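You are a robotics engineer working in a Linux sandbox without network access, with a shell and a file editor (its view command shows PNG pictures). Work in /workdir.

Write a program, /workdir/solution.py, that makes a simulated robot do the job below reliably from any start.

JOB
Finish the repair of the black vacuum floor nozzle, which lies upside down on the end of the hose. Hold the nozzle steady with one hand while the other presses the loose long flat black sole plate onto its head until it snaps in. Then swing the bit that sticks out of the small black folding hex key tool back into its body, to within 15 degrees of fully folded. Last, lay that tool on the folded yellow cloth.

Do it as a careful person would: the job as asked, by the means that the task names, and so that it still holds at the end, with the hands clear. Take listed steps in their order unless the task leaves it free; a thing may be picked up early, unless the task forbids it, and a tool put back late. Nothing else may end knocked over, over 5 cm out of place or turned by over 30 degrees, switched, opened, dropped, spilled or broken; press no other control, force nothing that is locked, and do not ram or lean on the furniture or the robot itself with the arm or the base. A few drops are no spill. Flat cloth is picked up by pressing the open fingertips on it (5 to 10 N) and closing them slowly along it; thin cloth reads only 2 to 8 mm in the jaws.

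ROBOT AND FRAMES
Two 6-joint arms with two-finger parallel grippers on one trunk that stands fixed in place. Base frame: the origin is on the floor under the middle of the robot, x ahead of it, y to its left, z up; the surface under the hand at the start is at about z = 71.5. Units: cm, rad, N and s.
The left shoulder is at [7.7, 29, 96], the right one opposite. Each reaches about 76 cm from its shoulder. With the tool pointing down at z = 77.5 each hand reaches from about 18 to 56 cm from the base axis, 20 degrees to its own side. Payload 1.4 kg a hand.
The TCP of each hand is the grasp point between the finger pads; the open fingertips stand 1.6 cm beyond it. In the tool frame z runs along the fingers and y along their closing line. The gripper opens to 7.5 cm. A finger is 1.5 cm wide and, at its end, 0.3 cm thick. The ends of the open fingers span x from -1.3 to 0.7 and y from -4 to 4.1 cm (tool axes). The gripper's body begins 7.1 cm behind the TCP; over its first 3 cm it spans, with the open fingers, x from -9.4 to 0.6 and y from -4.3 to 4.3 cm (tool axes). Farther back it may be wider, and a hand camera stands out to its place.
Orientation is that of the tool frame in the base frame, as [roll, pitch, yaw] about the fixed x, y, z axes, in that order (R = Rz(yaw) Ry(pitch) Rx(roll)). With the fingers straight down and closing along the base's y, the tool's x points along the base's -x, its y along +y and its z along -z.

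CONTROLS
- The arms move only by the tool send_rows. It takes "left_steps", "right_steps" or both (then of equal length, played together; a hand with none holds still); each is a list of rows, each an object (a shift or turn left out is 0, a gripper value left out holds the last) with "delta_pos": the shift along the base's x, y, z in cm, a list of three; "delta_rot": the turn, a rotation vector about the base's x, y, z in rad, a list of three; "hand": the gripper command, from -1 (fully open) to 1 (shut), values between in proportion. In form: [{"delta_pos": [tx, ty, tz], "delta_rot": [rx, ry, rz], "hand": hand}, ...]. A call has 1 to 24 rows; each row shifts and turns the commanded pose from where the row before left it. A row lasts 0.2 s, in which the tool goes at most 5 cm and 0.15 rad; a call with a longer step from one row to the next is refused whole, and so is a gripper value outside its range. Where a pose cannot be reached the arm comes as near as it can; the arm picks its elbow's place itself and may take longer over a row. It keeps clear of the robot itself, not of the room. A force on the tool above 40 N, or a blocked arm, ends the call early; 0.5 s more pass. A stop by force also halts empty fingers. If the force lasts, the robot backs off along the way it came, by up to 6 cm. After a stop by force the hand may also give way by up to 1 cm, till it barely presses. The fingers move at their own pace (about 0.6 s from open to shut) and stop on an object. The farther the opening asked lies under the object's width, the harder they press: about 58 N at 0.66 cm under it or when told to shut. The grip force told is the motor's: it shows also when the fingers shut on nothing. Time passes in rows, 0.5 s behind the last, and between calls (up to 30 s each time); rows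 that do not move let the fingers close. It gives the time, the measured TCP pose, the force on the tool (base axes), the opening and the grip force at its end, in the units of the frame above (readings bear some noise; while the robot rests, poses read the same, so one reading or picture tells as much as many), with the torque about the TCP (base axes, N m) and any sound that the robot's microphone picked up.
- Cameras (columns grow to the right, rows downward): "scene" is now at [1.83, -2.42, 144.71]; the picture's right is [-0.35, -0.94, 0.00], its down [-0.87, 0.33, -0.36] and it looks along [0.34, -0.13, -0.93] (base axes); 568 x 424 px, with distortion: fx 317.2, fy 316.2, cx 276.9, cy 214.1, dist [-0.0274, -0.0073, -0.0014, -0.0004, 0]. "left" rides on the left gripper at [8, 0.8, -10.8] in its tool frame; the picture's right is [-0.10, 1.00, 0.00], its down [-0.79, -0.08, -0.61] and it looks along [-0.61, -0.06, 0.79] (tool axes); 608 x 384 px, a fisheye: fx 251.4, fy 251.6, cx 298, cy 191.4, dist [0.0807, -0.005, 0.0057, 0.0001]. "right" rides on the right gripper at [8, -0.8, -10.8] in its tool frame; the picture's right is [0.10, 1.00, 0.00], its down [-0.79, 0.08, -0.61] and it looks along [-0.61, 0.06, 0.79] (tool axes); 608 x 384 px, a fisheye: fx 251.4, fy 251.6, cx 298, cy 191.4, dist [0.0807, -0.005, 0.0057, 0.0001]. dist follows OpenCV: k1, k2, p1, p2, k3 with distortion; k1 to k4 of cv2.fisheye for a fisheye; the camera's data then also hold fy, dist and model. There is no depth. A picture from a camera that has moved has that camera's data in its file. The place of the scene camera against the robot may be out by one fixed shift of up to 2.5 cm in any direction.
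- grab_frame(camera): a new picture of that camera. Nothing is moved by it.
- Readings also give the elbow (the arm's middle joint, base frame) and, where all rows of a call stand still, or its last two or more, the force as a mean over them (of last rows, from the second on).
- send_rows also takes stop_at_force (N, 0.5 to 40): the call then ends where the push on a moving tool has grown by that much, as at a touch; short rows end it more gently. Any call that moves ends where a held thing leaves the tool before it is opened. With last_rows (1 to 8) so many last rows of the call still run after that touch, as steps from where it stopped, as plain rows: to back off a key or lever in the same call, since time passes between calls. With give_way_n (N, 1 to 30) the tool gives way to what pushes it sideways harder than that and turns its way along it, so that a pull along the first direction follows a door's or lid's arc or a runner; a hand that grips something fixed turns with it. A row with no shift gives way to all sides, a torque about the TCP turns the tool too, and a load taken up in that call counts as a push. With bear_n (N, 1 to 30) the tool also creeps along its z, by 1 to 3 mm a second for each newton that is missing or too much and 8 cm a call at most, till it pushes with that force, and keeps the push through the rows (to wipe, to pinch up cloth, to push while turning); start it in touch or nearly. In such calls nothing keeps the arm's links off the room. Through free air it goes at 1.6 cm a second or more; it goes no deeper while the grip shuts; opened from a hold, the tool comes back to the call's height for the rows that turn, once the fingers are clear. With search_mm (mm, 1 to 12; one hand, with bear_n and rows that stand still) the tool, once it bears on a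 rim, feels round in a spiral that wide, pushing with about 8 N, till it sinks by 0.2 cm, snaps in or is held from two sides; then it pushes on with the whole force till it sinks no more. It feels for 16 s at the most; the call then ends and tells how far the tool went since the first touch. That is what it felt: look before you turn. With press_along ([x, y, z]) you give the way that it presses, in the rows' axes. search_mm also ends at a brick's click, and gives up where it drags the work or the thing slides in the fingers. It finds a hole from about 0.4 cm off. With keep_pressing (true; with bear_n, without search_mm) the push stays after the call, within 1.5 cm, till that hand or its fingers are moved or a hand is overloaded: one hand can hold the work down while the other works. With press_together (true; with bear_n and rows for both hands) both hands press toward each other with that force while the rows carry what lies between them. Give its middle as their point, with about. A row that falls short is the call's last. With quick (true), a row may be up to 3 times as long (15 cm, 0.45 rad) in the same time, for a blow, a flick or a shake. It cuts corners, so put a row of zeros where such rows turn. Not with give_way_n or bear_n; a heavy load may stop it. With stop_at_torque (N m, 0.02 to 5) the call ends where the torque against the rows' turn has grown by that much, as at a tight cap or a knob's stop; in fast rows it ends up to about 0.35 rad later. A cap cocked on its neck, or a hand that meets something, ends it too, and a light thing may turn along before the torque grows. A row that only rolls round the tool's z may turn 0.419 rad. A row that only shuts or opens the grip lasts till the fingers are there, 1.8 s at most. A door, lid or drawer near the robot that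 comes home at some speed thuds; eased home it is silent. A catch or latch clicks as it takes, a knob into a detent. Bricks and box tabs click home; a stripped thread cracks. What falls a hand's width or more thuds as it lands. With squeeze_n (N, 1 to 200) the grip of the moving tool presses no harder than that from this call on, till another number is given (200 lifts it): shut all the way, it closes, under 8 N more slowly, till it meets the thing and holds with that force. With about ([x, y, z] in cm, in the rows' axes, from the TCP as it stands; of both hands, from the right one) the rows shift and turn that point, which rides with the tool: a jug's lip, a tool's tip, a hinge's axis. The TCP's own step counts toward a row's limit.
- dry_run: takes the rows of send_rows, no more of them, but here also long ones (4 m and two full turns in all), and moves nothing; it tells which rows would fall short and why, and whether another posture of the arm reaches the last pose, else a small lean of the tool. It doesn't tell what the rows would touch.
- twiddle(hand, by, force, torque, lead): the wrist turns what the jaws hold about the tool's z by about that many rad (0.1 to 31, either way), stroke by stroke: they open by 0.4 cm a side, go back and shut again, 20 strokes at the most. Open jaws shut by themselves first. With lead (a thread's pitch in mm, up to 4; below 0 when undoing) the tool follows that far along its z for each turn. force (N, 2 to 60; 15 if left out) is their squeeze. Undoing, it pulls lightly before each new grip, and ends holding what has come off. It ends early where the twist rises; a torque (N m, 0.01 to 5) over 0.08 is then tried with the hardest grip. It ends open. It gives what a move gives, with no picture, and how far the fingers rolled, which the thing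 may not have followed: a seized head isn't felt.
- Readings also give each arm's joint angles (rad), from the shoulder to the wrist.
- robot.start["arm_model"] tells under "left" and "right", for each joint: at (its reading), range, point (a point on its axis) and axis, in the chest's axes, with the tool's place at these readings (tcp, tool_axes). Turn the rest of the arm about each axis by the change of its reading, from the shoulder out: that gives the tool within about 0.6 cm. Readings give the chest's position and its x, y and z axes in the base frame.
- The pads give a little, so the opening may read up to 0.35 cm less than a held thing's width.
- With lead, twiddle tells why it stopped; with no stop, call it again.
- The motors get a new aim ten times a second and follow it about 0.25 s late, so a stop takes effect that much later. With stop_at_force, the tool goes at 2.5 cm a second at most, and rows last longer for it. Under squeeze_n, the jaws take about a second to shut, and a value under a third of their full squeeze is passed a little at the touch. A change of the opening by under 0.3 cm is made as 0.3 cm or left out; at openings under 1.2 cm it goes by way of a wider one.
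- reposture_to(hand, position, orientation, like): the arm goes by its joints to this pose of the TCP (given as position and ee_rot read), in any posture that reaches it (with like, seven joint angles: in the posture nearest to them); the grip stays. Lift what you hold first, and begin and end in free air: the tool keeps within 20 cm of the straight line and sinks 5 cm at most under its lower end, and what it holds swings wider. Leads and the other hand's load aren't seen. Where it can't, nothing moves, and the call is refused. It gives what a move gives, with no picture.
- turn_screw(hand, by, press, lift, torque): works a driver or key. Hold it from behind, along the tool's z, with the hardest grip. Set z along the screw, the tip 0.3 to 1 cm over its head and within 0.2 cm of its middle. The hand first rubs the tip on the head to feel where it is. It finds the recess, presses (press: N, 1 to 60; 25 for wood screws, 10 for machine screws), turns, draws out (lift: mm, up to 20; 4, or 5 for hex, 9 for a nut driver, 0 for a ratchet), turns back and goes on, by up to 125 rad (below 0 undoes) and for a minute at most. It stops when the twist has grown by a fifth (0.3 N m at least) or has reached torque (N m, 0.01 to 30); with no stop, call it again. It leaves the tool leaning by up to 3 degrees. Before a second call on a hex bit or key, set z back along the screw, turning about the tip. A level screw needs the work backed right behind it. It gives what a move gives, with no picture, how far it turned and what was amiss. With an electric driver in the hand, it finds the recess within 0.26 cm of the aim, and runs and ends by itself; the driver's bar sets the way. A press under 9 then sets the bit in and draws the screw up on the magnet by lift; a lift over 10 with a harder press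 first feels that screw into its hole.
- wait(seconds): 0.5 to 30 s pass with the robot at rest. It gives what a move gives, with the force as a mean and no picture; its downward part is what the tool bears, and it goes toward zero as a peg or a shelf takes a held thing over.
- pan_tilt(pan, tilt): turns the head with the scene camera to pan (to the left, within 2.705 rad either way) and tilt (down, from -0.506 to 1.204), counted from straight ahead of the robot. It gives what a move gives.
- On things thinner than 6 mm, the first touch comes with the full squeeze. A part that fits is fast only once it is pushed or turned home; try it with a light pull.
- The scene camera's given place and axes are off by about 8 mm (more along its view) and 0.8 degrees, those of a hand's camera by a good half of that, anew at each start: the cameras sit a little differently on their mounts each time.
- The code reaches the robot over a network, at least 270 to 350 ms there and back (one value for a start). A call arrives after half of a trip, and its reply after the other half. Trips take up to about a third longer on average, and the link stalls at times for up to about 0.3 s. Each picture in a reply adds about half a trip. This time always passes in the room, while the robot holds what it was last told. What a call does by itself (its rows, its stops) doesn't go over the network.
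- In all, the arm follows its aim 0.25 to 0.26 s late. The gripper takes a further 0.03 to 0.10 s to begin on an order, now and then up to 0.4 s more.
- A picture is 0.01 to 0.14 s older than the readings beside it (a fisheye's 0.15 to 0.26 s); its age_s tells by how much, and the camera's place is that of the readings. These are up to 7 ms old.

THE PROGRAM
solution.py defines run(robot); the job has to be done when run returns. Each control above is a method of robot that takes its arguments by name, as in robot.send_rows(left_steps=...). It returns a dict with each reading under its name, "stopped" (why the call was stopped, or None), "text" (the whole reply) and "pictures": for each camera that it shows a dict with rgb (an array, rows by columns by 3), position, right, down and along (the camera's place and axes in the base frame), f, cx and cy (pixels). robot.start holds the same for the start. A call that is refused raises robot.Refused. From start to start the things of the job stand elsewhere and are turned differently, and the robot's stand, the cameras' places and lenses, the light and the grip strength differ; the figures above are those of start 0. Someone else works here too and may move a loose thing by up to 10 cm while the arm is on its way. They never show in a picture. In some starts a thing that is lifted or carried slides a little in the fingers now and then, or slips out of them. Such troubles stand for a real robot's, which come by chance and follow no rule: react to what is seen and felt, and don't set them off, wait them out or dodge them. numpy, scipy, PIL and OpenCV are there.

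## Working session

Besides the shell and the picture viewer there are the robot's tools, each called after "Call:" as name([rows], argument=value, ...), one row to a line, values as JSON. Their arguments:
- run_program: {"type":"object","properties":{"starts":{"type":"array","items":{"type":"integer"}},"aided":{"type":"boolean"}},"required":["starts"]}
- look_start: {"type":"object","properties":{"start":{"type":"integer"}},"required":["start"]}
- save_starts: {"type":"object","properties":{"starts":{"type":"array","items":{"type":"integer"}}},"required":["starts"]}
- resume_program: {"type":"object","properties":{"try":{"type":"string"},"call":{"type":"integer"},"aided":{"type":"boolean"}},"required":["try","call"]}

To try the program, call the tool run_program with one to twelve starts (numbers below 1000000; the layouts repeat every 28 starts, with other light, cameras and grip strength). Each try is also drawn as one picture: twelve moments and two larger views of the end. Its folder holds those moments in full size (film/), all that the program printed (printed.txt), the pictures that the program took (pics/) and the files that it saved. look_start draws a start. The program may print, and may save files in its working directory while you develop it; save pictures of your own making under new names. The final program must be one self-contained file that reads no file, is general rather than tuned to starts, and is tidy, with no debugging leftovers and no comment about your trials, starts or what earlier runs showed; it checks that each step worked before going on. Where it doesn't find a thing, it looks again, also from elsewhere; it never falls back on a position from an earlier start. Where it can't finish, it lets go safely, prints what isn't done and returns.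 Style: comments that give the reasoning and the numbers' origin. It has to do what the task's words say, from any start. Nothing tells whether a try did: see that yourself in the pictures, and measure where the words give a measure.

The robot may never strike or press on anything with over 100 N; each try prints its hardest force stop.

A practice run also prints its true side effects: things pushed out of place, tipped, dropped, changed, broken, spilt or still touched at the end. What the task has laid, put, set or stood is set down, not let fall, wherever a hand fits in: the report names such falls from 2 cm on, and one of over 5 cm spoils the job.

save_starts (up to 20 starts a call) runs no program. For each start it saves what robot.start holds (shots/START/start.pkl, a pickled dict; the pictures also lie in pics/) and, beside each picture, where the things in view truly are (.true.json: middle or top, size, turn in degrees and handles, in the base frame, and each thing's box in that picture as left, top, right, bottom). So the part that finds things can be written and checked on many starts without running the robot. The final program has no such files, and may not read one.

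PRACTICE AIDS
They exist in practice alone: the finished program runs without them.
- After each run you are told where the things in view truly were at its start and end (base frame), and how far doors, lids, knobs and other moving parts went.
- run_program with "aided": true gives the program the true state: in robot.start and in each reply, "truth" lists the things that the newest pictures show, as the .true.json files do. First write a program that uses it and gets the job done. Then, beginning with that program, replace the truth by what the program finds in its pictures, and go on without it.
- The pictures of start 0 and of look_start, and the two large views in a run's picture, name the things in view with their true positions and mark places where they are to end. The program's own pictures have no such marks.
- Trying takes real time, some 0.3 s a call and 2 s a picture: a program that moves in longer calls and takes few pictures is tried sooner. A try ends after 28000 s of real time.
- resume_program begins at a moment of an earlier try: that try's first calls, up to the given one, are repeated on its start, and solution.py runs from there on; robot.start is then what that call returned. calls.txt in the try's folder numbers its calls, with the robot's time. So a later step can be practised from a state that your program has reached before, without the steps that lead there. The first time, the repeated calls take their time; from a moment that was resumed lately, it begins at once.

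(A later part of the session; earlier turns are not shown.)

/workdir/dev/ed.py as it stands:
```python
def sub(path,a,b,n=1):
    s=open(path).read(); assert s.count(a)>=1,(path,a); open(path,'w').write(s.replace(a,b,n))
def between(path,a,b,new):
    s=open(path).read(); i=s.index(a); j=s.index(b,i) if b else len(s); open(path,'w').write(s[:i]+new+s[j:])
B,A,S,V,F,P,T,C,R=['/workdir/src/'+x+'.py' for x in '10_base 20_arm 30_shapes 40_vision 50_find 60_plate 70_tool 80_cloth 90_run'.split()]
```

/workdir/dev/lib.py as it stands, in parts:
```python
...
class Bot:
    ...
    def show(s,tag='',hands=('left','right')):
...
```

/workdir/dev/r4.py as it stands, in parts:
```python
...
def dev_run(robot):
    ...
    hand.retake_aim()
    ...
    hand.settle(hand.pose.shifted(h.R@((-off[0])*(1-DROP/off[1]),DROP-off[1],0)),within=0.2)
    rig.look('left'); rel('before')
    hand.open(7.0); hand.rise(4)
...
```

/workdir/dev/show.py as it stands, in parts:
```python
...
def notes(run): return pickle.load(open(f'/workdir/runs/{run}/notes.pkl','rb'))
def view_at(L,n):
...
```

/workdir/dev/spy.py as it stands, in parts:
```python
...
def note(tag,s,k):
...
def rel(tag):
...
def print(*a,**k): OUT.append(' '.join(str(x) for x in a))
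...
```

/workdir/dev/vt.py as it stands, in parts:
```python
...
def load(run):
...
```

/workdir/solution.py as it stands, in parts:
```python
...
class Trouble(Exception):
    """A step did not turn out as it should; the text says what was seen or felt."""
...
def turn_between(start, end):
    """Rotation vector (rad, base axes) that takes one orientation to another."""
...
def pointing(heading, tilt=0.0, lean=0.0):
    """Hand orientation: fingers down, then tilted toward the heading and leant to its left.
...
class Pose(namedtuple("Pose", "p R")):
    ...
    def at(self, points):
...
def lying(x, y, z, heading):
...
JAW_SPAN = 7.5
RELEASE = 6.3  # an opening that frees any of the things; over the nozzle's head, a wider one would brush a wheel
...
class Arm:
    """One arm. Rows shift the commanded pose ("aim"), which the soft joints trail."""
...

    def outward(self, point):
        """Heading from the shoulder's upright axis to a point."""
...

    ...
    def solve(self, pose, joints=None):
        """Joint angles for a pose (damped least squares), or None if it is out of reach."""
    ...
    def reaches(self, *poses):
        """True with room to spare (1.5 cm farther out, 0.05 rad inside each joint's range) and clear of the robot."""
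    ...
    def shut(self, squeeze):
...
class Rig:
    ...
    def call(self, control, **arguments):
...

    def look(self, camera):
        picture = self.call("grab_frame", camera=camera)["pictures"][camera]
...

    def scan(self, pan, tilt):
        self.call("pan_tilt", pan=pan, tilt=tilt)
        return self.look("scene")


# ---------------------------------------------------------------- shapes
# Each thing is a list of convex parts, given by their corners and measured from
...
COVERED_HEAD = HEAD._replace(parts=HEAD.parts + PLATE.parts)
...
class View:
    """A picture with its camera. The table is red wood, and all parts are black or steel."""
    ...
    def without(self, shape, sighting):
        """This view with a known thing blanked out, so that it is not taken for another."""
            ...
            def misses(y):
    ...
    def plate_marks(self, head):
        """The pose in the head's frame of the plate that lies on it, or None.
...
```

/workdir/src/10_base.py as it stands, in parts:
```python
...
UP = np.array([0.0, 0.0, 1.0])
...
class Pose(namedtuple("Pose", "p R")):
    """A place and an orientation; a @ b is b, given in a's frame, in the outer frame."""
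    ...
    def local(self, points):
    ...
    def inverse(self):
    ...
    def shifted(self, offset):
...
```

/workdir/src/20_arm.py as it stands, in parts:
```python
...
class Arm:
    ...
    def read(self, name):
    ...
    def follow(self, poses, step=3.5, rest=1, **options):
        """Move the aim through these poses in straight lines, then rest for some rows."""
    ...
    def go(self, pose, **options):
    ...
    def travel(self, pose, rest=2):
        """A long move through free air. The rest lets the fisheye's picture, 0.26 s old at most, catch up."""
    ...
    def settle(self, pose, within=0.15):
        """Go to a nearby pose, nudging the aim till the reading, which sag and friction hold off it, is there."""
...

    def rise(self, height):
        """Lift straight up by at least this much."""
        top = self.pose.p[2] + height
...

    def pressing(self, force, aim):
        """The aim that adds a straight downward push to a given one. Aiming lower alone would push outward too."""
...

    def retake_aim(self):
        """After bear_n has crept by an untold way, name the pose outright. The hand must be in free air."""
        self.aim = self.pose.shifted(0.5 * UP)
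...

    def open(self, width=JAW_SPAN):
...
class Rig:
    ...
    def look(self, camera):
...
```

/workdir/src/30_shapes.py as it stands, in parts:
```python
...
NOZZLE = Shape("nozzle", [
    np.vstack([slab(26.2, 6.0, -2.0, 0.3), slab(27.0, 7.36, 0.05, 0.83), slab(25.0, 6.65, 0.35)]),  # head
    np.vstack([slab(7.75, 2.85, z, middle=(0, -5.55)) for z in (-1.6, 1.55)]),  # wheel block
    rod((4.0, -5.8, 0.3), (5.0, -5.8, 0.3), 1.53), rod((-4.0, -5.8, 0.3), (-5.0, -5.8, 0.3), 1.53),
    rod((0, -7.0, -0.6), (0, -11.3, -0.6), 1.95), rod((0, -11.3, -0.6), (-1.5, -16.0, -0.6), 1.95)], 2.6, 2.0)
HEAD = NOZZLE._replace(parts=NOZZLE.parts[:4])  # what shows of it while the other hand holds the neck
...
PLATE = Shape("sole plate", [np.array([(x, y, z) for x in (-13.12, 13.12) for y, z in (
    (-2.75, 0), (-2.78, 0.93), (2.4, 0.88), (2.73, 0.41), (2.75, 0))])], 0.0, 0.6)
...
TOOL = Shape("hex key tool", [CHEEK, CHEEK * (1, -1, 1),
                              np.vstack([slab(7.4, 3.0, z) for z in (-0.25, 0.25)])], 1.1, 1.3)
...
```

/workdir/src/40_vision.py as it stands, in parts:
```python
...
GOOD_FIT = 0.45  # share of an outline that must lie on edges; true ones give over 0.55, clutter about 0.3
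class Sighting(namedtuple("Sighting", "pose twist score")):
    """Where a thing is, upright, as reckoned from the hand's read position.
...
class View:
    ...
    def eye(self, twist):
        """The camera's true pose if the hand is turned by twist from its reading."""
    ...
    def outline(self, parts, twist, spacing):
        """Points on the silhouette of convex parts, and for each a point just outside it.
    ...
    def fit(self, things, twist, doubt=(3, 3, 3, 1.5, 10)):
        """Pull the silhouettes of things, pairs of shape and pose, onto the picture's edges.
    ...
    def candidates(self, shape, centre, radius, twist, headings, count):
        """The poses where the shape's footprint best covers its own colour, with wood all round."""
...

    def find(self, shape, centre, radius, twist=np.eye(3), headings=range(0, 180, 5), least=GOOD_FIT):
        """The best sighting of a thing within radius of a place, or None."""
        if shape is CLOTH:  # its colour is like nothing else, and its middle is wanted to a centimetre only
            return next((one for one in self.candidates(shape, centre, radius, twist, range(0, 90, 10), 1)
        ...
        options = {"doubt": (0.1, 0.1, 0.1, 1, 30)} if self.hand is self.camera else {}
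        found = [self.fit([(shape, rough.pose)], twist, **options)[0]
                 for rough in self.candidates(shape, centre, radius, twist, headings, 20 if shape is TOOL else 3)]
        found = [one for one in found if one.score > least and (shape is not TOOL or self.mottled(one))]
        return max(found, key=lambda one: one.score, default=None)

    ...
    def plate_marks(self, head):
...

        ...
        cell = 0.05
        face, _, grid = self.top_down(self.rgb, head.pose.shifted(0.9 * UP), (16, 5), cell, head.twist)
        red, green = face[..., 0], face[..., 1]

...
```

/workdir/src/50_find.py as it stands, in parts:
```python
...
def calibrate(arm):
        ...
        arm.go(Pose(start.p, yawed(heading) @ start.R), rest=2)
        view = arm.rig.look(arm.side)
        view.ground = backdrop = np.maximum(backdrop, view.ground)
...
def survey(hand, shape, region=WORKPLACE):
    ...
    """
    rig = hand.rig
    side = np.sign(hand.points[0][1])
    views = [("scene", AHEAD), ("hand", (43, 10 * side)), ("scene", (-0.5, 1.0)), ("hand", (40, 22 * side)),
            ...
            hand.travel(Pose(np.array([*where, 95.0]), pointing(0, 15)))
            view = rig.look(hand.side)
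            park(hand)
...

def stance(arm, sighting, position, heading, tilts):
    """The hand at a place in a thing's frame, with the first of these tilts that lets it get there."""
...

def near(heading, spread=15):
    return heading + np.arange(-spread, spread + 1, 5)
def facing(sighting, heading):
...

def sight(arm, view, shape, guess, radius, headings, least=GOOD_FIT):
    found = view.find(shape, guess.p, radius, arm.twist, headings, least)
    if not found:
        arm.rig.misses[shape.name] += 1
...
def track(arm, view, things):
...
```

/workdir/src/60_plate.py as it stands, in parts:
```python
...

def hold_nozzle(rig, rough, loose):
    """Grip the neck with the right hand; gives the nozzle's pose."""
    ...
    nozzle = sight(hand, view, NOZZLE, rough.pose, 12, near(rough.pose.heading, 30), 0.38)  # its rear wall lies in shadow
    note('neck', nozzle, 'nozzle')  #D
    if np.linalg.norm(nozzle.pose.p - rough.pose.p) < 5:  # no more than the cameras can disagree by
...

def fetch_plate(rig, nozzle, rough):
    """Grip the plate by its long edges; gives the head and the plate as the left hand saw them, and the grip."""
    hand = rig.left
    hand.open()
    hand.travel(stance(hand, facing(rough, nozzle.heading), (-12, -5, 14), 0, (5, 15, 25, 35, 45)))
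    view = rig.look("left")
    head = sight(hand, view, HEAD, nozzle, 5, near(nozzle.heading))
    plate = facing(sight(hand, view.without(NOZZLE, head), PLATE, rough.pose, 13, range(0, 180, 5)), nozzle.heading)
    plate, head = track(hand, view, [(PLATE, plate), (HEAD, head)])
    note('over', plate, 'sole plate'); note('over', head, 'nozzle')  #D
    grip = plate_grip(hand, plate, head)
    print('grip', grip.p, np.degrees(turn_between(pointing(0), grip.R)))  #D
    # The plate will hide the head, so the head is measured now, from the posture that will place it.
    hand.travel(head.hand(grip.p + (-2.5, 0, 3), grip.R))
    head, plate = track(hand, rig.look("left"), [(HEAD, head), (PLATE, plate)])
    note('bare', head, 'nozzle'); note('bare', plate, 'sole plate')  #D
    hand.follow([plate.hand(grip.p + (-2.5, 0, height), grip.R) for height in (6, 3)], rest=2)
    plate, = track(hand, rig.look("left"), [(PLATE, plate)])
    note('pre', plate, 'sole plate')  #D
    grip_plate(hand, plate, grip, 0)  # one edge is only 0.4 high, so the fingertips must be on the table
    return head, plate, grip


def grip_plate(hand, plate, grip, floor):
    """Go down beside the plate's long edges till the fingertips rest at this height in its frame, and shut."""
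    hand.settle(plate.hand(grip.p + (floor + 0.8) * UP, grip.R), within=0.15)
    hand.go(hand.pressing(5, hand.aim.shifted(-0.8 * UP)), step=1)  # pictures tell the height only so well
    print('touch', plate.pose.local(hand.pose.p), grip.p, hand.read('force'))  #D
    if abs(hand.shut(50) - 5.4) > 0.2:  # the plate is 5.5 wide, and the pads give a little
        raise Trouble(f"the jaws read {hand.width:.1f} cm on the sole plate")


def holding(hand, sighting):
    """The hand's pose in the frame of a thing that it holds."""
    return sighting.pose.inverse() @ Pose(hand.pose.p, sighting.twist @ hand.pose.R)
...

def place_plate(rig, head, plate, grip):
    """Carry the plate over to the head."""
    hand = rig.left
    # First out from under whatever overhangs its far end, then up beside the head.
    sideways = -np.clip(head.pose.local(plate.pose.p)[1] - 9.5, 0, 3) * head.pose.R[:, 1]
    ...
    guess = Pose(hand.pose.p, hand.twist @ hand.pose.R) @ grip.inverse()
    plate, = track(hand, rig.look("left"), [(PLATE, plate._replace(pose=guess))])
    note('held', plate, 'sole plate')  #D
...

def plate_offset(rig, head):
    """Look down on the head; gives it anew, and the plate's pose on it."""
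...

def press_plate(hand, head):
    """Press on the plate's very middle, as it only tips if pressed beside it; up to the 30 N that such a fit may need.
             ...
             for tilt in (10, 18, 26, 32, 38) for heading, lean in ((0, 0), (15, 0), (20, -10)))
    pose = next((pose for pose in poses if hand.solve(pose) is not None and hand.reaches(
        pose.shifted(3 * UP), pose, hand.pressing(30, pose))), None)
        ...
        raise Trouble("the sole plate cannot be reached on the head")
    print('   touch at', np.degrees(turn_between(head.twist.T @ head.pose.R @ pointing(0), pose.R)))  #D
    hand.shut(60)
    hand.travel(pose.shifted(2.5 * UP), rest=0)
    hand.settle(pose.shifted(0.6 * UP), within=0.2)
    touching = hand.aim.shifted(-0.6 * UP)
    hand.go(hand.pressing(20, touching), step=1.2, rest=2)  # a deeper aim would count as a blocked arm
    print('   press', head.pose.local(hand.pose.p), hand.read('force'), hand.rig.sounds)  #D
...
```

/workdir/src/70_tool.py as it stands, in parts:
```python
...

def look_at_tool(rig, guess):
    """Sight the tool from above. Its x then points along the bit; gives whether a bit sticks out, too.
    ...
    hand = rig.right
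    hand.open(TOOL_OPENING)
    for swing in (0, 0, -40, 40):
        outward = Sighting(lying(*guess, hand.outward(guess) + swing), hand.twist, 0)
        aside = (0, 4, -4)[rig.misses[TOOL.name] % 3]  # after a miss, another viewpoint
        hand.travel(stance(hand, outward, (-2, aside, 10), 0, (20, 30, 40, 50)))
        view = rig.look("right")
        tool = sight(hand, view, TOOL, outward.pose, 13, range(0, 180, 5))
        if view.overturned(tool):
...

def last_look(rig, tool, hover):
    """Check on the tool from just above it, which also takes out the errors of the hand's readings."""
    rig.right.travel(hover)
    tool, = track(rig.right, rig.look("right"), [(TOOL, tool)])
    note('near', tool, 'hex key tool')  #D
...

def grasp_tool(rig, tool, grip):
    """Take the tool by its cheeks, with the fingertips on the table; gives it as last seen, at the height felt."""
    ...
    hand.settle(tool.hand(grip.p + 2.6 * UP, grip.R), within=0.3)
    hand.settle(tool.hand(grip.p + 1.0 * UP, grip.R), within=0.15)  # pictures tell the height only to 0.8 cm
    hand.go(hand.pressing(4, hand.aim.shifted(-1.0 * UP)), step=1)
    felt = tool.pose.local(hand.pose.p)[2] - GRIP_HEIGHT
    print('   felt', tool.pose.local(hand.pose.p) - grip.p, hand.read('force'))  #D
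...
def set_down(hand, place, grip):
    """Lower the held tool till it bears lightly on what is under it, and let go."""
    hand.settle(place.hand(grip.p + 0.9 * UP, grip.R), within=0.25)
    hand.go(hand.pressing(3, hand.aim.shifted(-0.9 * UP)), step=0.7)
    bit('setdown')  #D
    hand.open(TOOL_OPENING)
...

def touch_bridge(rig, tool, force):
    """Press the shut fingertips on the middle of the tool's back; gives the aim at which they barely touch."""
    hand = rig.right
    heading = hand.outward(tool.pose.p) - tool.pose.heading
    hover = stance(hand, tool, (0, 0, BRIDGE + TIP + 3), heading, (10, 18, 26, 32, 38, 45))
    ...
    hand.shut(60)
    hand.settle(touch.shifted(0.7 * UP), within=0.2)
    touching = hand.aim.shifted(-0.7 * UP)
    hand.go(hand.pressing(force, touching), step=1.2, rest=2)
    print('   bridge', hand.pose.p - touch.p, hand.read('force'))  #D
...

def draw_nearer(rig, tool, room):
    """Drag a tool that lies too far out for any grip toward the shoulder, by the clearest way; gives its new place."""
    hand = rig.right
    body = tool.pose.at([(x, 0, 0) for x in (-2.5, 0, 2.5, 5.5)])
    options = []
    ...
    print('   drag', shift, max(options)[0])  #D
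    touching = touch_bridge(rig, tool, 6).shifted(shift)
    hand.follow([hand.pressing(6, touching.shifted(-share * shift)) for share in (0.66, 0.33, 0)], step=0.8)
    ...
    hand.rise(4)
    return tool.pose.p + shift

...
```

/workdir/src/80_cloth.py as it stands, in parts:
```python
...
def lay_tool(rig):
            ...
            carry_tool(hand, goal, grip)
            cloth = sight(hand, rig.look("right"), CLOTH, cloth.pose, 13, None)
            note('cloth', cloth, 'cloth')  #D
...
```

View /workdir/view/a.png

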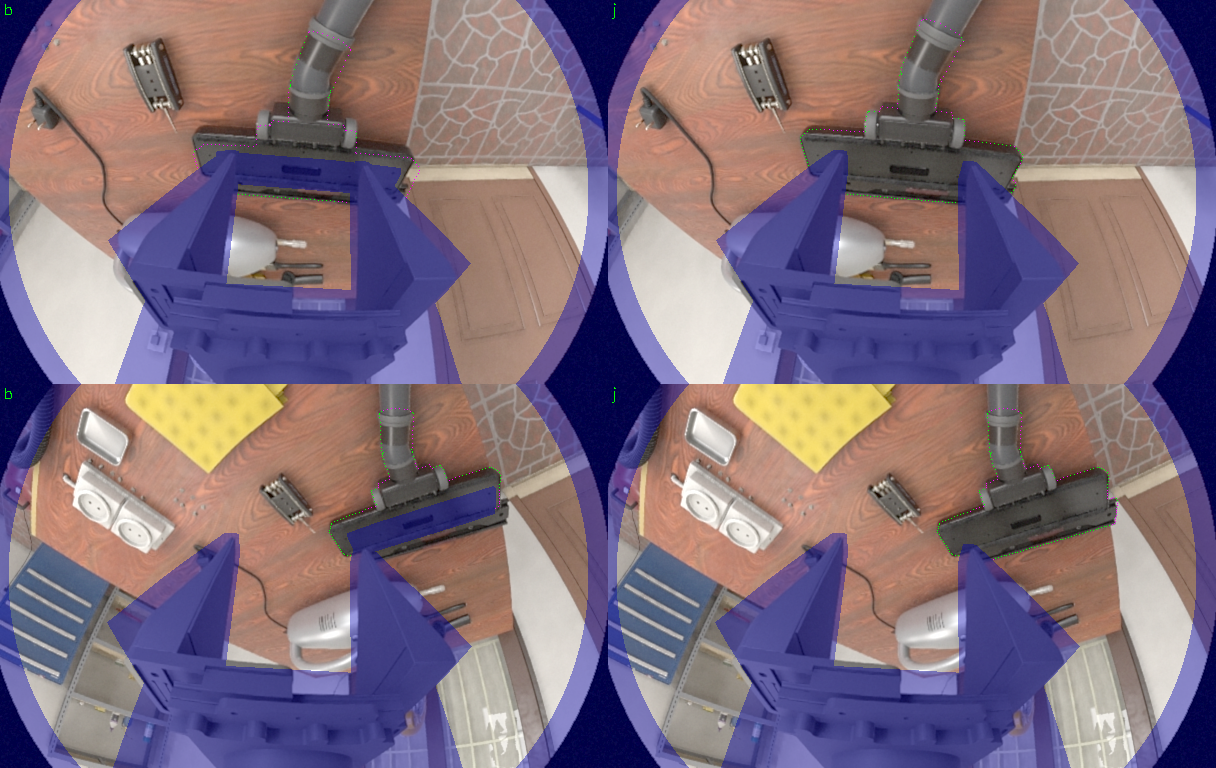

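```bash
cd /workdir && cat > /tmp/e.py <<'E'
exec(open('dev/ed.py').read())
sub(V,'''    def find(self, shape, centre, radius, twist=np.eye(3), headings=range(0, 180, 5), least=GOOD_FIT):
        """The best sighting of a thing within radius of a place, or None."""
''','''    def find(self, shape, centre, radius, twist=np.eye(3), headings=range(0, 180, 5), beside=None):
        """The best sighting of a thing within radius of a place, or None.

        beside is where the sole plate was last seen in that thing's frame; close by, their outlines merge.
        """
''')
E
echo skip; cat > dev/jt.py <<'E'
exec(open('/workdir/dev/vt.py').read())
exec(open('/workdir/dev/show.py').read().split("if __name__")[0].split('\n',2)[2])
from multiprocessing import Pool
def one(run):
    out=[]
    try: L=load(run); N=notes(run)
    except Exception: return out
    rough=loose=None
    for n,tag,k,pose,tw,sc in N:
        s=Sighting(Pose(*pose),tw,sc)
        if tag in('scene','high') and k=='nozzle': rough=s
        if tag in('scene','high') and k=='sole plate': loose=s
        if tag=='neck': neck=s
        if (tag=='neck' or (tag=='over' and k=='nozzle')) and rough and loose:
            i,v=view_at(L,n); rel=rough.pose.inverse()@loose.pose
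            shape,g,rad,sp=(NOZZLE,rough,12,30) if tag=='neck' else (HEAD,neck,5,15)
            c=v.candidates(shape,g.pose.p,rad,np.eye(3),near(g.pose.heading,sp),3)
            a=max((v.fit([(shape,x.pose)],np.eye(3))[0] for x in c),key=lambda f:f.score)
            b=max((v.fit([(shape,x.pose),(PLATE,x.pose@rel)],np.eye(3))[0] for x in c),key=lambda f:f.score)
            out.append('%-14s %s v=%.1f old %.2f | alone %.2f %s | joint %.2f %s'%(run,tag,rel.p[1],sc,a.score,s.pose.local(a.pose.p).round(1),b.score,s.pose.local(b.pose.p).round(1)))
    return out
runs=[d[5:] for d in sorted(glob.glob('runs/03[569]_*')+glob.glob('runs/04[01]_*'))]
with Pool(8) as p:
    for o in p.map(one,runs):
        for l in o: print(l)
E
nproc; OMP_NUM_THREADS=1 python3 dev/jt.py | sort -k2,2 -s
```

```text
skip
2
035_start4     neck v=12.4 old 0.66 | alone 0.66 [ 0. -0.  0.] | joint 0.65 [0.  0.4 0.2]
035_start6     neck v=12.1 old 0.68 | alone 0.68 [-0.  0.  0.] | joint 0.62 [0.1 0.8 0.4]
035_start7     neck v=12.2 old 0.66 | alone 0.65 [ 0.3 -0.  -0.1] | joint 0.59 [0.  0.3 0.2]
035_start8     neck v=12.6 old 0.56 | alone 0.56 [0. 0. 0.] | joint 0.53 [0.  0.4 0.4]
035_start4     over v=12.4 old 0.75 | alone 0.75 [-0.4 -0.5  0.1] | joint 0.75 [-0.4 -0.5 -0.1]
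035_start6     over v=12.1 old 0.84 | alone 0.81 [0.1 0.  0.2] | joint 0.84 [-0.   0.2 -0.6]
035_start7     over v=12.2 old 0.88 | alone 0.87 [ 0.  -0.1  0.1] | joint 0.87 [-0.   0.2 -0.5]
035_start8     over v=12.6 old 0.83 | alone 0.84 [ 0.1 -0.2  0.7] | joint 0.78 [-0.1  0.  -0.5]
035_start12    neck v=11.7 old 0.62 | alone 0.62 [ 0.3 -0.1 -0.1] | joint 0.63 [-0.1  0.1  0. ]
035_start17    neck v=12.2 old 0.63 | alone 0.64 [-0.  0.  0.] | joint 0.60 [0.  0.5 0.3]
036_start17    neck v=12.2 old 0.63 | alone 0.62 [-0.  0. -0.] | joint 0.60 [0.  0.6 0.4]
040_start13    neck v=12.6 old 0.53 | alone 0.62 [ 0.8 -0.5 -0.4] | joint 0.55 [ 0.9  0.2 -0.1]
040_start18    neck v=11.9 old 0.64 | alone 0.66 [ 0.5 -0.2 -0.1] | joint 0.62 [0.1 0.3 0.2]
040_start19    neck v=12.6 old 0.69 | alone 0.69 [0. 0. 0.] | joint 0.65 [0.1 0.6 0.3]
040_start24    neck v=12.6 old 0.58 | alone 0.64 [ 0.1  0.1 -0. ] | joint 0.58 [0.2 0.6 0.3]
040_start26    neck v=12.2 old 0.48 | alone 0.54 [ 0.1 -0.1 -0.1] | joint 0.49 [0.1 0.5 0.2]
041_start15    neck v=12.7 old 0.64 | alone 0.64 [0. 0. 0.] | joint 0.63 [0.  0.5 0.3]
041_start20    neck v=12.0 old 0.62 | alone 0.62 [-0. -0. -0.] | joint 0.58 [-0.   0.6  0.4]
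041_start20    neck v=9.4 old 0.56 | alone 0.47 [-0. -0. -0.] | joint 0.55 [-0.  0. -0.]
041_start25    neck v=11.7 old 0.59 | alone 0.60 [-0.1 -0.1 -0.1] | joint 0.53 [-0.1  0.5  0.3]
035_start12    over v=11.7 old 0.77 | alone 0.80 [0.1 0.1 0.3] | joint 0.80 [0.1 0.2 0. ]
035_start17    over v=12.2 old 0.72 | alone 0.74 [ 0.1 -0.2  0.3] | joint 0.73 [-0.   0.3 -0.3]
036_start17    over v=12.2 old 0.75 | alone 0.76 [ 0.1 -0.2  0.2] | joint 0.74 [-0.   0.3 -0.3]
040_start13    over v=12.6 old 0.82 | alone 0.84 [ 0.  -0.1  0.1] | joint 0.78 [-0.1 -0.1 -0.8]
040_start18    over v=11.9 old 0.92 | alone 0.93 [0.1 0.1 0.2] | joint 0.92 [-0.1 -0.2 -0.2]
040_start19    over v=12.6 old 0.83 | alone 0.78 [0.1 0.1 0.1] | joint 0.80 [-0.   0.2 -0.3]
040_start24    over v=12.6 old 0.80 | alone 0.82 [-0.   0.1  0.1] | joint 0.80 [ 0.   0.1 -0.3]
040_start26    over v=12.2 old 0.88 | alone 0.87 [-0.4 -0.7  0.1] | joint 0.85 [-0.4 -0.5 -0.5]
041_start15    over v=12.7 old 0.77 | alone 0.80 [ 0.1 -0.1  0.3] | joint 0.77 [ 0.   0.1 -0.3]
041_start20    over v=12.0 old 0.79 | alone 0.79 [-0.3 -0.8  0.4] | joint 0.77 [-0.3 -0.3 -0.4]
041_start20    over v=9.4 old 0.86 | alone 0.86 [-0.  -0.6  0.4] | joint 0.84 [-0.2 -0.4 -0.3]
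041_start25    over v=11.7 old 0.82 | alone 0.81 [ 0.   0.1 -0. ] | joint 0.82 [-0.   0.2 -0.4]
036_start1010  neck v=12.3 old 0.64 | alone 0.64 [ 0. -0. -0.] | joint 0.61 [0.1 0.6 0.4]
036_start1010  neck v=11.4 old 0.52 | alone 0.42 [ 0.5 -0.3  0.5] | joint 0.61 [ 0.2 -0.   0. ]
036_start1013  neck v=11.8 old 0.58 | alone 0.57 [ 0. -0. -0.] | joint 0.54 [-0.4  0.6  0.4]
036_start1015  neck v=12.3 old 0.63 | alone 0.63 [ 0. -0. -0.] | joint 0.59 [-0.4  0.5  0.3]
036_start1018  neck v=12.3 old 0.67 | alone 0.67 [-0. -0.  0.] | joint 0.58 [-0.   0.7  0.5]
036_start1018  neck v=10.9 old 0.54 | alone 0.53 [-0.   0.2  0.1] | joint 0.52 [-0.   0.3  0.3]
036_start1018  neck v=10.6 old 0.51 | alone 0.51 [-0.1  0.1  0.1] | joint 0.51 [-0.1  0.1  0.1]
036_start1018  neck v=10.6 old 0.53 | alone 0.52 [-0.1  0.1  0.1] | joint 0.54 [-0.1  0.1  0.1]
036_start1018  neck v=10.7 old 0.54 | alone 0.55 [-0.1  0.1  0. ] | joint 0.57 [-0.1  0.   0.1]
036_start1018  neck v=10.5 old 0.53 | alone 0.53 [-0.1  0.1  0.1] | joint 0.53 [-0.1  0.1  0.1]
036_start1018  neck v=10.6 old 0.51 | alone 0.49 [-0.1  0.1  0. ] | joint 0.52 [-0.1  0.1  0.1]
036_start1018  neck v=10.6 old 0.52 | alone 0.54 [-0.1  0.   0. ] | joint 0.57 [-0.3  0.1  0.1]
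036_start1018  neck v=10.6 old 0.51 | alone 0.52 [-0.1  0.1  0.1] | joint 0.52 [-0.1  0.1  0.1]
036_start1018  neck v=10.5 old 0.48 | alone 0.50 [-0.1  0.1  0. ] | joint 0.51 [-0.1  0.1  0.1]
036_start1019  neck v=12.6 old 0.70 | alone 0.70 [-0. -0. -0.] | joint 0.66 [0.1 0.6 0.4]
036_start1020  neck v=12.9 old 0.70 | alone 0.71 [-0.  0. -0.] | joint 0.66 [0.1 0.7 0.4]
036_start1024  neck v=12.6 old 0.65 | alone 0.65 [ 0. -0. -0.] | joint 0.66 [0.  0.5 0.2]
040_start2013  neck v=12.2 old 0.59 | alone 0.61 [-0.2 -0.1 -0.1] | joint 0.56 [-0.2  0.4  0.2]
040_start2013  neck v=11.5 old 0.51 | alone 0.50 [0.2 0.  0.1] | joint 0.49 [0.  0.1 0. ]
040_start2013  neck v=11.6 old 0.53 | alone 0.54 [0.3 0.2 0.2] | joint 0.60 [ 0.7  0.4 -0.1]
041_start2013  neck v=12.2 old 0.58 | alone 0.60 [-0.1 -0.  -0.1] | joint 0.58 [0.2 0.4 0.2]
041_start3001  neck v=12.3 old 0.54 | alone 0.60 [-0. -0. -0.] | joint 0.55 [0.  0.5 0.3]
041_start3002  neck v=12.5 old 0.63 | alone 0.63 [ 0.1 -0.  -0. ] | joint 0.55 [0.1 0.5 0.3]
041_start3003  neck v=12.5 old 0.54 | alone 0.62 [ 0.1 -0.3 -0.3] | joint 0.60 [0.1 0.2 0.1]
041_start3004  neck v=12.4 old 0.61 | alone 0.61 [ 0.3 -0.1 -0.1] | joint 0.58 [0.3 0.2 0.2]
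036_start1010  over v=12.3 old 0.81 | alone 0.78 [ 0.  -0.1  0.3] | joint 0.79 [ 0.   0.2 -0.7]
036_start1010  over v=11.4 old 0.82 | alone 0.83 [-0.  -0.1  0.2] | joint 0.81 [ 0.   0.1 -0.3]
036_start1013  over v=11.8 old 0.78 | alone 0.78 [ 0.  -0.2  0.2] | joint 0.79 [-0.1  0.3 -0.3]
036_start1015  over v=12.3 old 0.87 | alone 0.85 [ 0. -0.  0.] | joint 0.84 [-0.   0.2 -0.6]
036_start1018  over v=12.3 old 0.88 | alone 0.85 [ 0.2 -0.1  0.3] | joint 0.86 [ 0.   0.  -0.1]
036_start1019  over v=12.6 old 0.78 | alone 0.78 [ 0.  -0.2  0.3] | joint 0.77 [-0.1  0.1 -0.2]
036_start1020  over v=12.9 old 0.82 | alone 0.80 [0.1 0.1 0.1] | joint 0.80 [ 0.1  0.2 -0.4]
036_start1024  over v=12.6 old 0.88 | alone 0.87 [ 0.2  0.3 -0. ] | joint 0.88 [ 0.1  0.4 -0.3]
040_start2013  over v=12.2 old 0.81 | alone 0.81 [ 0.  -0.   0.1] | joint 0.80 [-0.   0.2 -0.4]
041_start2013  over v=12.2 old 0.80 | alone 0.82 [0. 0. 0.] | joint 0.81 [-0.   0.2 -0.4]
041_start3001  over v=12.3 old 0.82 | alone 0.82 [ 0.  -0.1  0.2] | joint 0.79 [-0.   0.1 -0.6]
041_start3002  over v=12.5 old 0.86 | alone 0.85 [ 0.1  0.1 -0.1] | joint 0.84 [ 0.1  0.4 -0.6]
041_start3003  over v=12.5 old 0.83 | alone 0.82 [-0.  -0.1  0.2] | joint 0.82 [-0.1  0.1 -0.4]
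041_start3004  over v=12.4 old 0.91 | alone 0.93 [ 0.1 -0.2  0.4] | joint 0.92 [ 0.2  0.6 -0.6]
```

```bash
cd /workdir && cp -r src /tmp/src_041 && cat > /tmp/e.py <<'E'
exec(open('dev/ed.py').read())
sub(V,'''    def find(self, shape, centre, radius, twist=np.eye(3), headings=range(0, 180, 5), least=GOOD_FIT):
        """The best sighting of a thing within radius of a place, or None."""
''','''    def find(self, shape, centre, radius, twist=np.eye(3), headings=range(0, 180, 5), least=GOOD_FIT, beside=None):
        """The best sighting of a thing within radius of a place, or None.

        beside is the sole plate's pose in that thing's frame; close by, the two share one outline.
        """
''')
sub(V,'''        found = [self.fit([(shape, rough.pose)], twist, **options)[0]
                 for rough in self.candidates(shape, centre, radius, twist, headings, 20 if shape is TOOL else 3)]
''','''        poses = [one.pose for one in self.candidates(shape, centre, radius, twist, headings, 20 if shape is TOOL else 3)]
        trials = [[(shape, pose)] for pose in poses] + [[(shape, pose), (PLATE, pose @ beside)] for pose in poses if beside]
        found = [self.fit(things, twist, **options)[0] for things in trials]
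''')
sub(V,"head.pose.shifted(0.9 * UP), (16, 5), cell","head.pose.shifted(0.9 * UP), (17, 6.8), cell")
sub(F,'''def sight(arm, view, shape, guess, radius, headings, least=GOOD_FIT):
    found = view.find(shape, guess.p, radius, arm.twist, headings, least)
''','''def sight(arm, view, shape, guess, radius, **options):
    found = view.find(shape, guess.p, radius, arm.twist, **options)
''')
sub(A,'''    def rise(self, height):
''','''    def poise(self, pose, gap, within=0.2):
        """Stand this far over a pose; gives the aim that would bring the hand right to it."""
        self.settle(pose.shifted(gap * UP), within)
        return self.aim.shifted(-gap * UP)

    def rise(self, height):
''')
sub(A,'''    def retake_aim(self):
''','''    def drag(self, touching, shift):
        """From the aim at which the shut fingertips barely touch a thing, draw it over the table and lift off."""
        self.follow([self.pressing(6, touching.shifted(share * shift)) for share in (0, 0.33, 0.66, 1)], step=0.8)
        self.go(touching.shifted(shift), rest=0)
        self.rise(4)

    def retake_aim(self):
''')
between(P,'def hold_nozzle(','    note(\'neck\'','''def hold_nozzle(rig, rough, beside):
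    """Grip the neck with the right hand; gives the nozzle's pose."""
    hand = rig.right
    hand.open()
    hand.travel(stance(hand, rough, (0, -10, 13), 90, (15, 25, 35)))
    nozzle = sight(hand, rig.look("right"), NOZZLE, rough.pose, 12, headings=near(rough.pose.heading, 30),
                   least=0.38, beside=beside)  # the rear wall lies in shadow, which costs some of the fit
''')
E
python3 /tmp/e.py; cat dev/ed.py; sed -n 1,30p src/60_plate.py
```

```text
def sub(path,a,b,n=1):
    s=open(path).read(); assert s.count(a)>=1,(path,a); open(path,'w').write(s.replace(a,b,n))
def between(path,a,b,new):
    s=open(path).read(); i=s.index(a); j=s.index(b,i) if b else len(s); open(path,'w').write(s[:i]+new+s[j:])
B,A,S,V,F,P,T,C,R=['/workdir/src/'+x+'.py' for x in '10_base 20_arm 30_shapes 40_vision 50_find 60_plate 70_tool 80_cloth 90_run'.split()]
# ---------------------------------------------------------------- step 1: the sole plate

NECK = np.array([-0.9, -13.7, -0.3])  # a straight piece of the neck, far enough back to leave the other hand room
TIP = 1.6  # the fingertips end this far below the TCP, at any tilt from 0 to 35 degrees
BRISTLES, PLATE_TOP = 0.35, 0.9  # heights over the face of the head


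def hold_nozzle(rig, rough, beside):
    """Grip the neck with the right hand; gives the nozzle's pose."""
    hand = rig.right
    hand.open()
    hand.travel(stance(hand, rough, (0, -10, 13), 90, (15, 25, 35)))
    nozzle = sight(hand, rig.look("right"), NOZZLE, rough.pose, 12, headings=near(rough.pose.heading, 30),
                   least=0.38, beside=beside)  # the rear wall lies in shadow, which costs some of the fit
    note('neck', nozzle, 'nozzle')  #D
    if np.linalg.norm(nozzle.pose.p - rough.pose.p) < 5:  # no more than the cameras can disagree by
        rig.scene_shift += nozzle.pose.p - rough.pose.p
    grip = pointing(73, 33)  # along that piece, and leaning back from the head
    hand.travel(nozzle.hand(NECK + 5.5 * UP, grip), rest=0)
    hand.settle(nozzle.hand(NECK, grip), within=0.25)
    if abs(hand.shut(30) - 3.9) > 0.4:  # the neck is 3.9 thick
        raise Trouble(f"the jaws read {hand.width:.1f} cm on the nozzle's neck")
    return nozzle.pose


def plate_grip(hand, plate, head):
    """How to take the plate: as central and upright as reach allows, but with its near end in view."""
    for along in (-6, -8, -10):
        for tilt in (12, 20, 28, 34, 38):
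            grip = Pose(np.array([along, 0, TIP]), pointing(0, tilt))
```

```bash
cd /workdir && cat > /tmp/e.py <<'E'
exec(open('dev/ed.py').read())
between(P,'def fetch_plate(','    # The plate will hide','''def drag_clear(hand, plate, head):
    """Drag a plate that lies against the head, or leans on it, out to 10.5 cm from the head's middle line."""
    shift = max(10.5 - head.pose.local(plate.pose.p)[1], 2) * head.pose.R[:, 1]
    poses = (plate.hand((along, 0.5, PLATE_TOP + TIP), pointing(0, tilt))
             for along in (-1, -3, -5, -7) for tilt in (10, 18, 26, 32, 38))
    pose = first_in_reach(hand, poses, lambda pose: (pose.shifted(5 * UP), pose, pose.shifted(shift)))
    hand.shut(60)
    hand.travel(pose.shifted(5 * UP), rest=0)
    hand.drag(hand.poise(pose, 3), shift)  # leaning, its middle is up to 2 cm higher


def fetch_plate(hand, view, head, guess):
    """Grip the plate by its long edges; gives the head and the plate as last seen, and the grip."""
    rig = hand.rig
    plate = facing(sight(hand, view.without(NOZZLE, head), PLATE, guess, 13), head.pose.heading)
    plate, head = track(hand, view, [(PLATE, plate), (HEAD, head)])
    note('over', plate, 'sole plate'); note('over', head, 'nozzle')  #D
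    grip = plate_grip(hand, plate, head)
    print('grip', grip.p, np.degrees(turn_between(pointing(0), grip.R)))  #D
    finger = head.pose.local(plate.pose.at(grip.p - (0, JAW_SPAN / 2, 0)))
    if (np.abs(finger[:2]) < (15.5, 4.8)).all():  # the head's half size, and the finger's at the head's height
        drag_clear(hand, plate, head)
        raise Trouble("the sole plate lay too close to the head for a finger")
''')
sub(P,'''    hand.settle(plate.hand(grip.p + (floor + 0.8) * UP, grip.R), within=0.15)
    hand.go(hand.pressing(5, hand.aim.shifted(-0.8 * UP)), step=1)  # pictures tell the height only so well
''','''    touching = hand.poise(plate.hand(grip.p + floor * UP, grip.R), 0.8, within=0.15)
    hand.go(hand.pressing(5, touching), step=1)  # pictures tell the height only to that 0.8 cm
''')
sub(P,'''def place_plate(rig, head, plate, grip):
    """Carry the plate over to the head."""
    hand = rig.left
''','''def place_plate(hand, head, plate, grip):
    """Carry the plate over to the head."""
''')
sub(P,'''    plate, = track(hand, rig.look("left"), [(PLATE, plate._replace(pose=guess))])''','''    plate, = track(hand, hand.look(), [(PLATE, plate._replace(pose=guess))])''')
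sub(P,'''    rig = hand.rig
    plate = facing''','''    plate = facing''')
between(P,'def plate_offset(','def press_plate','''def plate_offset(hand, head):
    """Look down on the head; gives it anew, and the plate's pose on it or None."""
    hand.open(RELEASE)
    hand.travel(stance(hand, head, (-8, 0, 5), 0, (0, 8, 16, 24, 32)))
    view = hand.look()
    head, = track(hand, view, [(COVERED_HEAD, head)])
    note('top', head, 'nozzle'); rel('top')  #D
    offset = view.plate_marks(head)
    print('   offset', offset and (offset.p[:2], round(offset.heading, 1)))  #D
    return head, offset


''')
between(P,'    pose = next((pose for pose in poses','    print(\'   touch at','''    pose = first_in_reach(hand, poses, lambda pose: (pose.shifted(3 * UP), pose, hand.pressing(30, pose)))
''')
sub(P,'''    hand.settle(pose.shifted(0.6 * UP), within=0.2)
    touching = hand.aim.shifted(-0.6 * UP)
''','''    touching = hand.poise(pose, 0.6)
''')
between(P,'    hand = rig.left\n    rough = survey(rig.right',None,'''    hand = rig.left
    rough = survey(rig.right, NOZZLE)
    beside = None  # the plate's pose in the nozzle's frame; if it is not to be seen, it may lie on the head already
    with suppress(Trouble):
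        beside = rough.pose.inverse() @ survey(hand, PLATE).pose
    nozzle = hold_nozzle(rig, rough, beside)
    hand.open()
    spot = Sighting(nozzle @ (beside or lying(0, 10, -NOZZLE.height, 0)), np.eye(3), 0)
    hand.travel(stance(hand, facing(spot, nozzle.heading), (-12, -5, 14), 0, (5, 15, 25, 35, 45)))
    view = hand.look()
    head = sight(hand, view, HEAD, nozzle, 5, headings=near(nozzle.heading), beside=beside)
    # From afar, a plate that lies on the head and overhangs it looks like one that lies against it.
    if beside and (np.linalg.norm(beside.p[:2]) > 8 or not plate_offset(hand, head)[1]):
        head, plate, grip = fetch_plate(hand, view, head, head.pose @ beside)
        place_plate(hand, head, plate, grip)
    for _ in range(4):
        for _ in range(3):
            head, offset = plate_offset(hand, head)
            if not offset:
                raise Trouble("the sole plate does not show on the head")
            # Beyond this it rides on the bristles or misses the catches; pressing drags it back a little.
            if -0.13 < offset.p[0] < 0.27 and abs(offset.p[1]) < 0.3 and abs(offset.heading) < 1.7:
                break
            reseat_plate(hand, head, offset)
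        press_plate(hand, head)
        if "snap" in rig.sounds:
            plate_offset(hand, head)  #D
            rig.right.open()
            return
    raise Trouble("the sole plate does not snap in")

''')
between(F,'def stance(','def near(','''def first_in_reach(arm, poses, way=lambda pose: (pose,)):
    """The first of these poses for which the hand gets to all the poses of way(pose)."""
    for pose in poses:
        if arm.solve(pose) is not None and arm.reaches(*way(pose)):
            return pose
    raise Trouble(f"the {arm.side} hand cannot reach {np.round(pose.p)}")


def stance(arm, sighting, position, heading, tilts):
    """The hand at a place in a thing's frame, with the first of these tilts that lets it get there."""
    return first_in_reach(arm, (sighting.hand(position, pointing(heading, tilt)) for tilt in tilts))


''')
# Arm.look
between(A,'    def look(self, camera):',None,'''    def scan(self, pan, tilt):
        self.call("pan_tilt", pan=pan, tilt=tilt)
        return View(self.call("grab_frame", camera="scene")["pictures"]["scene"], self.scene_shift)


''')
sub(A,'''    def outward(self, point):''','''    def look(self):
        picture = self.rig.call("grab_frame", camera=self.side)["pictures"][self.side]
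        return View(picture, self.pose.R @ self.camera_shift, self.pose, self.width)

    def outward(self, point):''')
import re
for p in (F,P,T,C):
    s=open(p).read()
    s=s.replace('arm.rig.look(arm.side)','arm.look()').replace('rig.look(hand.side)','hand.look()')
    s=s.replace('rig.look("left")','hand.look()').replace('rig.look("right")','hand.look()')
    open(p,'w').write(s)
sub(T,'TOOL, outward.pose, 13, range(0, 180, 5))','TOOL, outward.pose, 13)')
sub(C,'CLOTH, cloth.pose, 13, None)','CLOTH, cloth.pose, 13)')
# tool functions take the hand
sub(T,'''def look_at_tool(rig, guess):''','''def look_at_tool(hand, guess):''')
sub(T,'''    hand = rig.right
    hand.open(TOOL_OPENING)
    for swing''','''    hand.open(TOOL_OPENING)
    for swing''')
sub(T,'[rig.misses[TOOL.name] % 3]','[hand.rig.misses[TOOL.name] % 3]')
sub(T,'def last_look(rig, tool, hover)','def last_look(hand, tool, hover)')
sub(T,'''    rig.right.travel(hover)
    tool, = track(rig.right, hand.look()''','''    hand.travel(hover)
    tool, = track(hand, hand.look()''')
sub(T,'def grasp_tool(rig, tool, grip)','def grasp_tool(hand, tool, grip)')
sub(T,'''    hand = rig.right
    tool = last_look(rig, tool, tool.hand''','''    tool = last_look(hand, tool, tool.hand''')
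sub(T,'''    hand.settle(tool.hand(grip.p + 1.0 * UP, grip.R), within=0.15)  # pictures tell the height only to 0.8 cm
    hand.go(hand.pressing(4, hand.aim.shifted(-1.0 * UP)), step=1)
''','''    touching = hand.poise(tool.hand(*grip), 1.0, within=0.15)  # pictures tell the height only to 0.8 cm
    hand.go(hand.pressing(4, touching), step=1)
''')
sub(T,'''    hand.settle(place.hand(grip.p + 0.9 * UP, grip.R), within=0.25)
    hand.go(hand.pressing(3, hand.aim.shifted(-0.9 * UP)), step=0.7)
''','''    hand.go(hand.pressing(3, hand.poise(place.hand(*grip), 0.9, within=0.25)), step=0.7)
''')
sub(T,'def touch_bridge(rig, tool, force)','def touch_bridge(hand, tool, force)')
sub(T,'''    hand = rig.right
    heading = hand.outward(tool.pose.p)''','''    heading = hand.outward(tool.pose.p)''')
sub(T,'last_look(rig, tool, hover)','last_look(hand, tool, hover)')
sub(T,'''    hand.settle(touch.shifted(0.7 * UP), within=0.2)
    touching = hand.aim.shifted(-0.7 * UP)
''','''    touching = hand.poise(touch, 0.7)
''')
sub(T,'def draw_nearer(rig, tool, room)','def draw_nearer(hand, tool, room)')
sub(T,'''    hand = rig.right
    body = tool''','''    body = tool''')
between(T,'    touching = touch_bridge(rig, tool, 6)','    return tool.pose.p + shift','''    hand.drag(touch_bridge(hand, tool, 6), shift)
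''')
for p in (T,C):
    s=open(p).read()
    for f in ('look_at_tool','touch_bridge','draw_nearer','grasp_tool'): s=s.replace(f+'(rig,',f+'(hand,')
    open(p,'w').write(s)
E
python3 /tmp/e.py; sed -i "s/rig.look('left')/hand.look()/g" dev/r4.py; grep -n "rig\b" src/60_plate.py src/70_tool.py src/80_cloth.py src/50_find.py| grep -v "#D"; dev/mk2.sh dev/spy.py dev/r4.py; python3 -c "import ast;ast.parse(open('solution.py').read())"
```

```text
src/60_plate.py:8:def hold_nozzle(rig, rough, beside):
src/60_plate.py:10:    hand = rig.right
src/60_plate.py:17:        rig.scene_shift += nozzle.pose.p - rough.pose.p
src/60_plate.py:152:    if "snap" not in hand.rig.sounds:
src/60_plate.py:163:def fit_plate(rig):
src/60_plate.py:165:    if "snap" in rig.sounds:
src/60_plate.py:167:    hand = rig.left
src/60_plate.py:168:    rough = survey(rig.right, NOZZLE)
src/60_plate.py:172:    nozzle = hold_nozzle(rig, rough, beside)
src/60_plate.py:192:        if "snap" in rig.sounds:
src/60_plate.py:194:            rig.right.open()
src/70_tool.py:25:        aside = (0, 4, -4)[hand.rig.misses[TOOL.name] % 3]  # after a miss, another viewpoint
src/70_tool.py:173:def fold_bit(rig):
src/70_tool.py:175:    hand = rig.right
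src/70_tool.py:177:    scene = rig.scan(*AHEAD)
src/80_cloth.py:13:def lay_tool(rig):
src/80_cloth.py:15:    hand = rig.right
src/80_cloth.py:18:    scene = rig.scan(*AHEAD)
src/50_find.py:51:    rig = hand.rig
src/50_find.py:56:        camera, where = views[(k + rig.misses[shape.name]) % len(views)]
src/50_find.py:58:            view = rig.scan(*where)
src/50_find.py:101:        arm.rig.misses[shape.name] += 1
```

Call:
resume_program(try="041_start3003", call=55, aided=true)

```text
start 3003: the program ran to its end; ended at 327 s after 154 calls; force stops 0; side effects: none; picture: runs/044_start3003/film.png
truly, at the start (base frame, cm): vacuum floor nozzle middle [45.2, 2.1, 73.5], turned 105.0 degrees; nozzle head middle [53.7, 6.5, 72.8], turned to 0.0 degrees (shut -14.0, open 14.0); fold-out cross-head bit middle [58.9, -9.7, 72.5], turned to 178.0 degrees (shut 0.0, open 180.0); folding hex key tool middle [54.7, -12.9, 72.6], turned -51.0 degrees; folded cleaning cloth middle [39.6, -24.0, 72.5], turned -135.0 degrees; vacuum hose handle middle [30.8, -9.4, 73.4], turned 105.0 degrees; far nozzle wheel middle [51.4, -0.5, 74.4], turned to 0.0 degrees (shut 0.0, open 360.0); near nozzle wheel middle [46.4, 6.9, 74.4], turned to 0.0 degrees (shut 0.0, open 360.0); steel parts dish middle [44.2, -40.7, 72.3], turned -131.0 degrees
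truly, at the end (base frame, cm): vacuum floor nozzle middle [45.2, 2.6, 73.5], turned 104.0 degrees; nozzle head middle [53.8, 6.8, 72.8], turned to -0.0 degrees (shut -14.0, open 14.0); fold-out cross-head bit middle [58.9, -9.7, 72.5], turned to 178.0 degrees (shut 0.0, open 180.0); folding hex key tool middle [54.7, -12.9, 72.6], turned -51.0 degrees; folded cleaning cloth middle [39.6, -24.0, 72.5], turned -135.0 degrees; near nozzle wheel middle [46.5, 7.4, 74.4], turned to 0.0 degrees (shut 0.0, open 360.0); far nozzle wheel middle [51.3, -0.1, 74.4], turned to 0.0 degrees (shut 0.0, open 360.0); nozzle sole plate middle [53.8, 6.8, 74.5], turned -136.0 degrees; vacuum hose handle middle [30.8, -8.9, 73.4], turned 106.0 degrees; five millimetre hex key middle [52.9, -14.0, 72.7], turned to 0.0 degrees (shut 0.0, open 180.0); six millimetre hex key middle [53.4, -14.7, 72.7], turned to 0.0 degrees (shut 0.0, open 180.0); hand vacuum dust cup middle [75.1, 10.9, 76.8], turned -140.0 degrees; clear-handled screwdriver middle [76.3, 17.2, 72.0], turned -144.0 degrees; grit crumb middle [57.8, -26.9, 71.7], turned 153.0 degrees; grit crumb middle [55.8, -28.4, 71.8], turned 16.0 degrees; dust cup release button middle [78.7, 2.6, 82.6], slid to -0.0 (shut 0.0, open 0.3)
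truly, parts that move: nozzle head turns from -14 (shut) to 14 (open) degrees: 0 at the start, -0.2 to 4.9 on the way, -0 at the end; fold-out cross-head bit turns from 0 (shut) to 180 (open) degrees: 178 at the start, 178 to 178 on the way, 178 at the end; far nozzle wheel turns from 0 (shut) to 360 (open) degrees: 0 at the start, 0 to 0 on the way, 0 at the end; near nozzle wheel turns from 0 (shut) to 360 (open) degrees: 0 at the start, 0 to 0 on the way, 0 at the end; five millimetre hex key turns from 0 (shut) to 180 (open) degrees: 0 at the start, 0 to 0 on the way, 0 at the end; six millimetre hex key turns from 0 (shut) to 180 (open) degrees: 0 at the start, 0 to 0 on the way, 0 at the end; four millimetre hex key turns from 0 (shut) to 180 (open) degrees: 0 at the start, 0 to 0 on the way, 0 at the end; three millimetre hex key turns from 0 (shut) to 180 (open) degrees: 0 at the start, 0 to 0 on the way, 0 at the end
snapping the sole plate lay too close to the head for a finger
parking the left hand: stopped in row 15 (left hand): the arm was blocked; the commanded pose is now the measured one
Done
```

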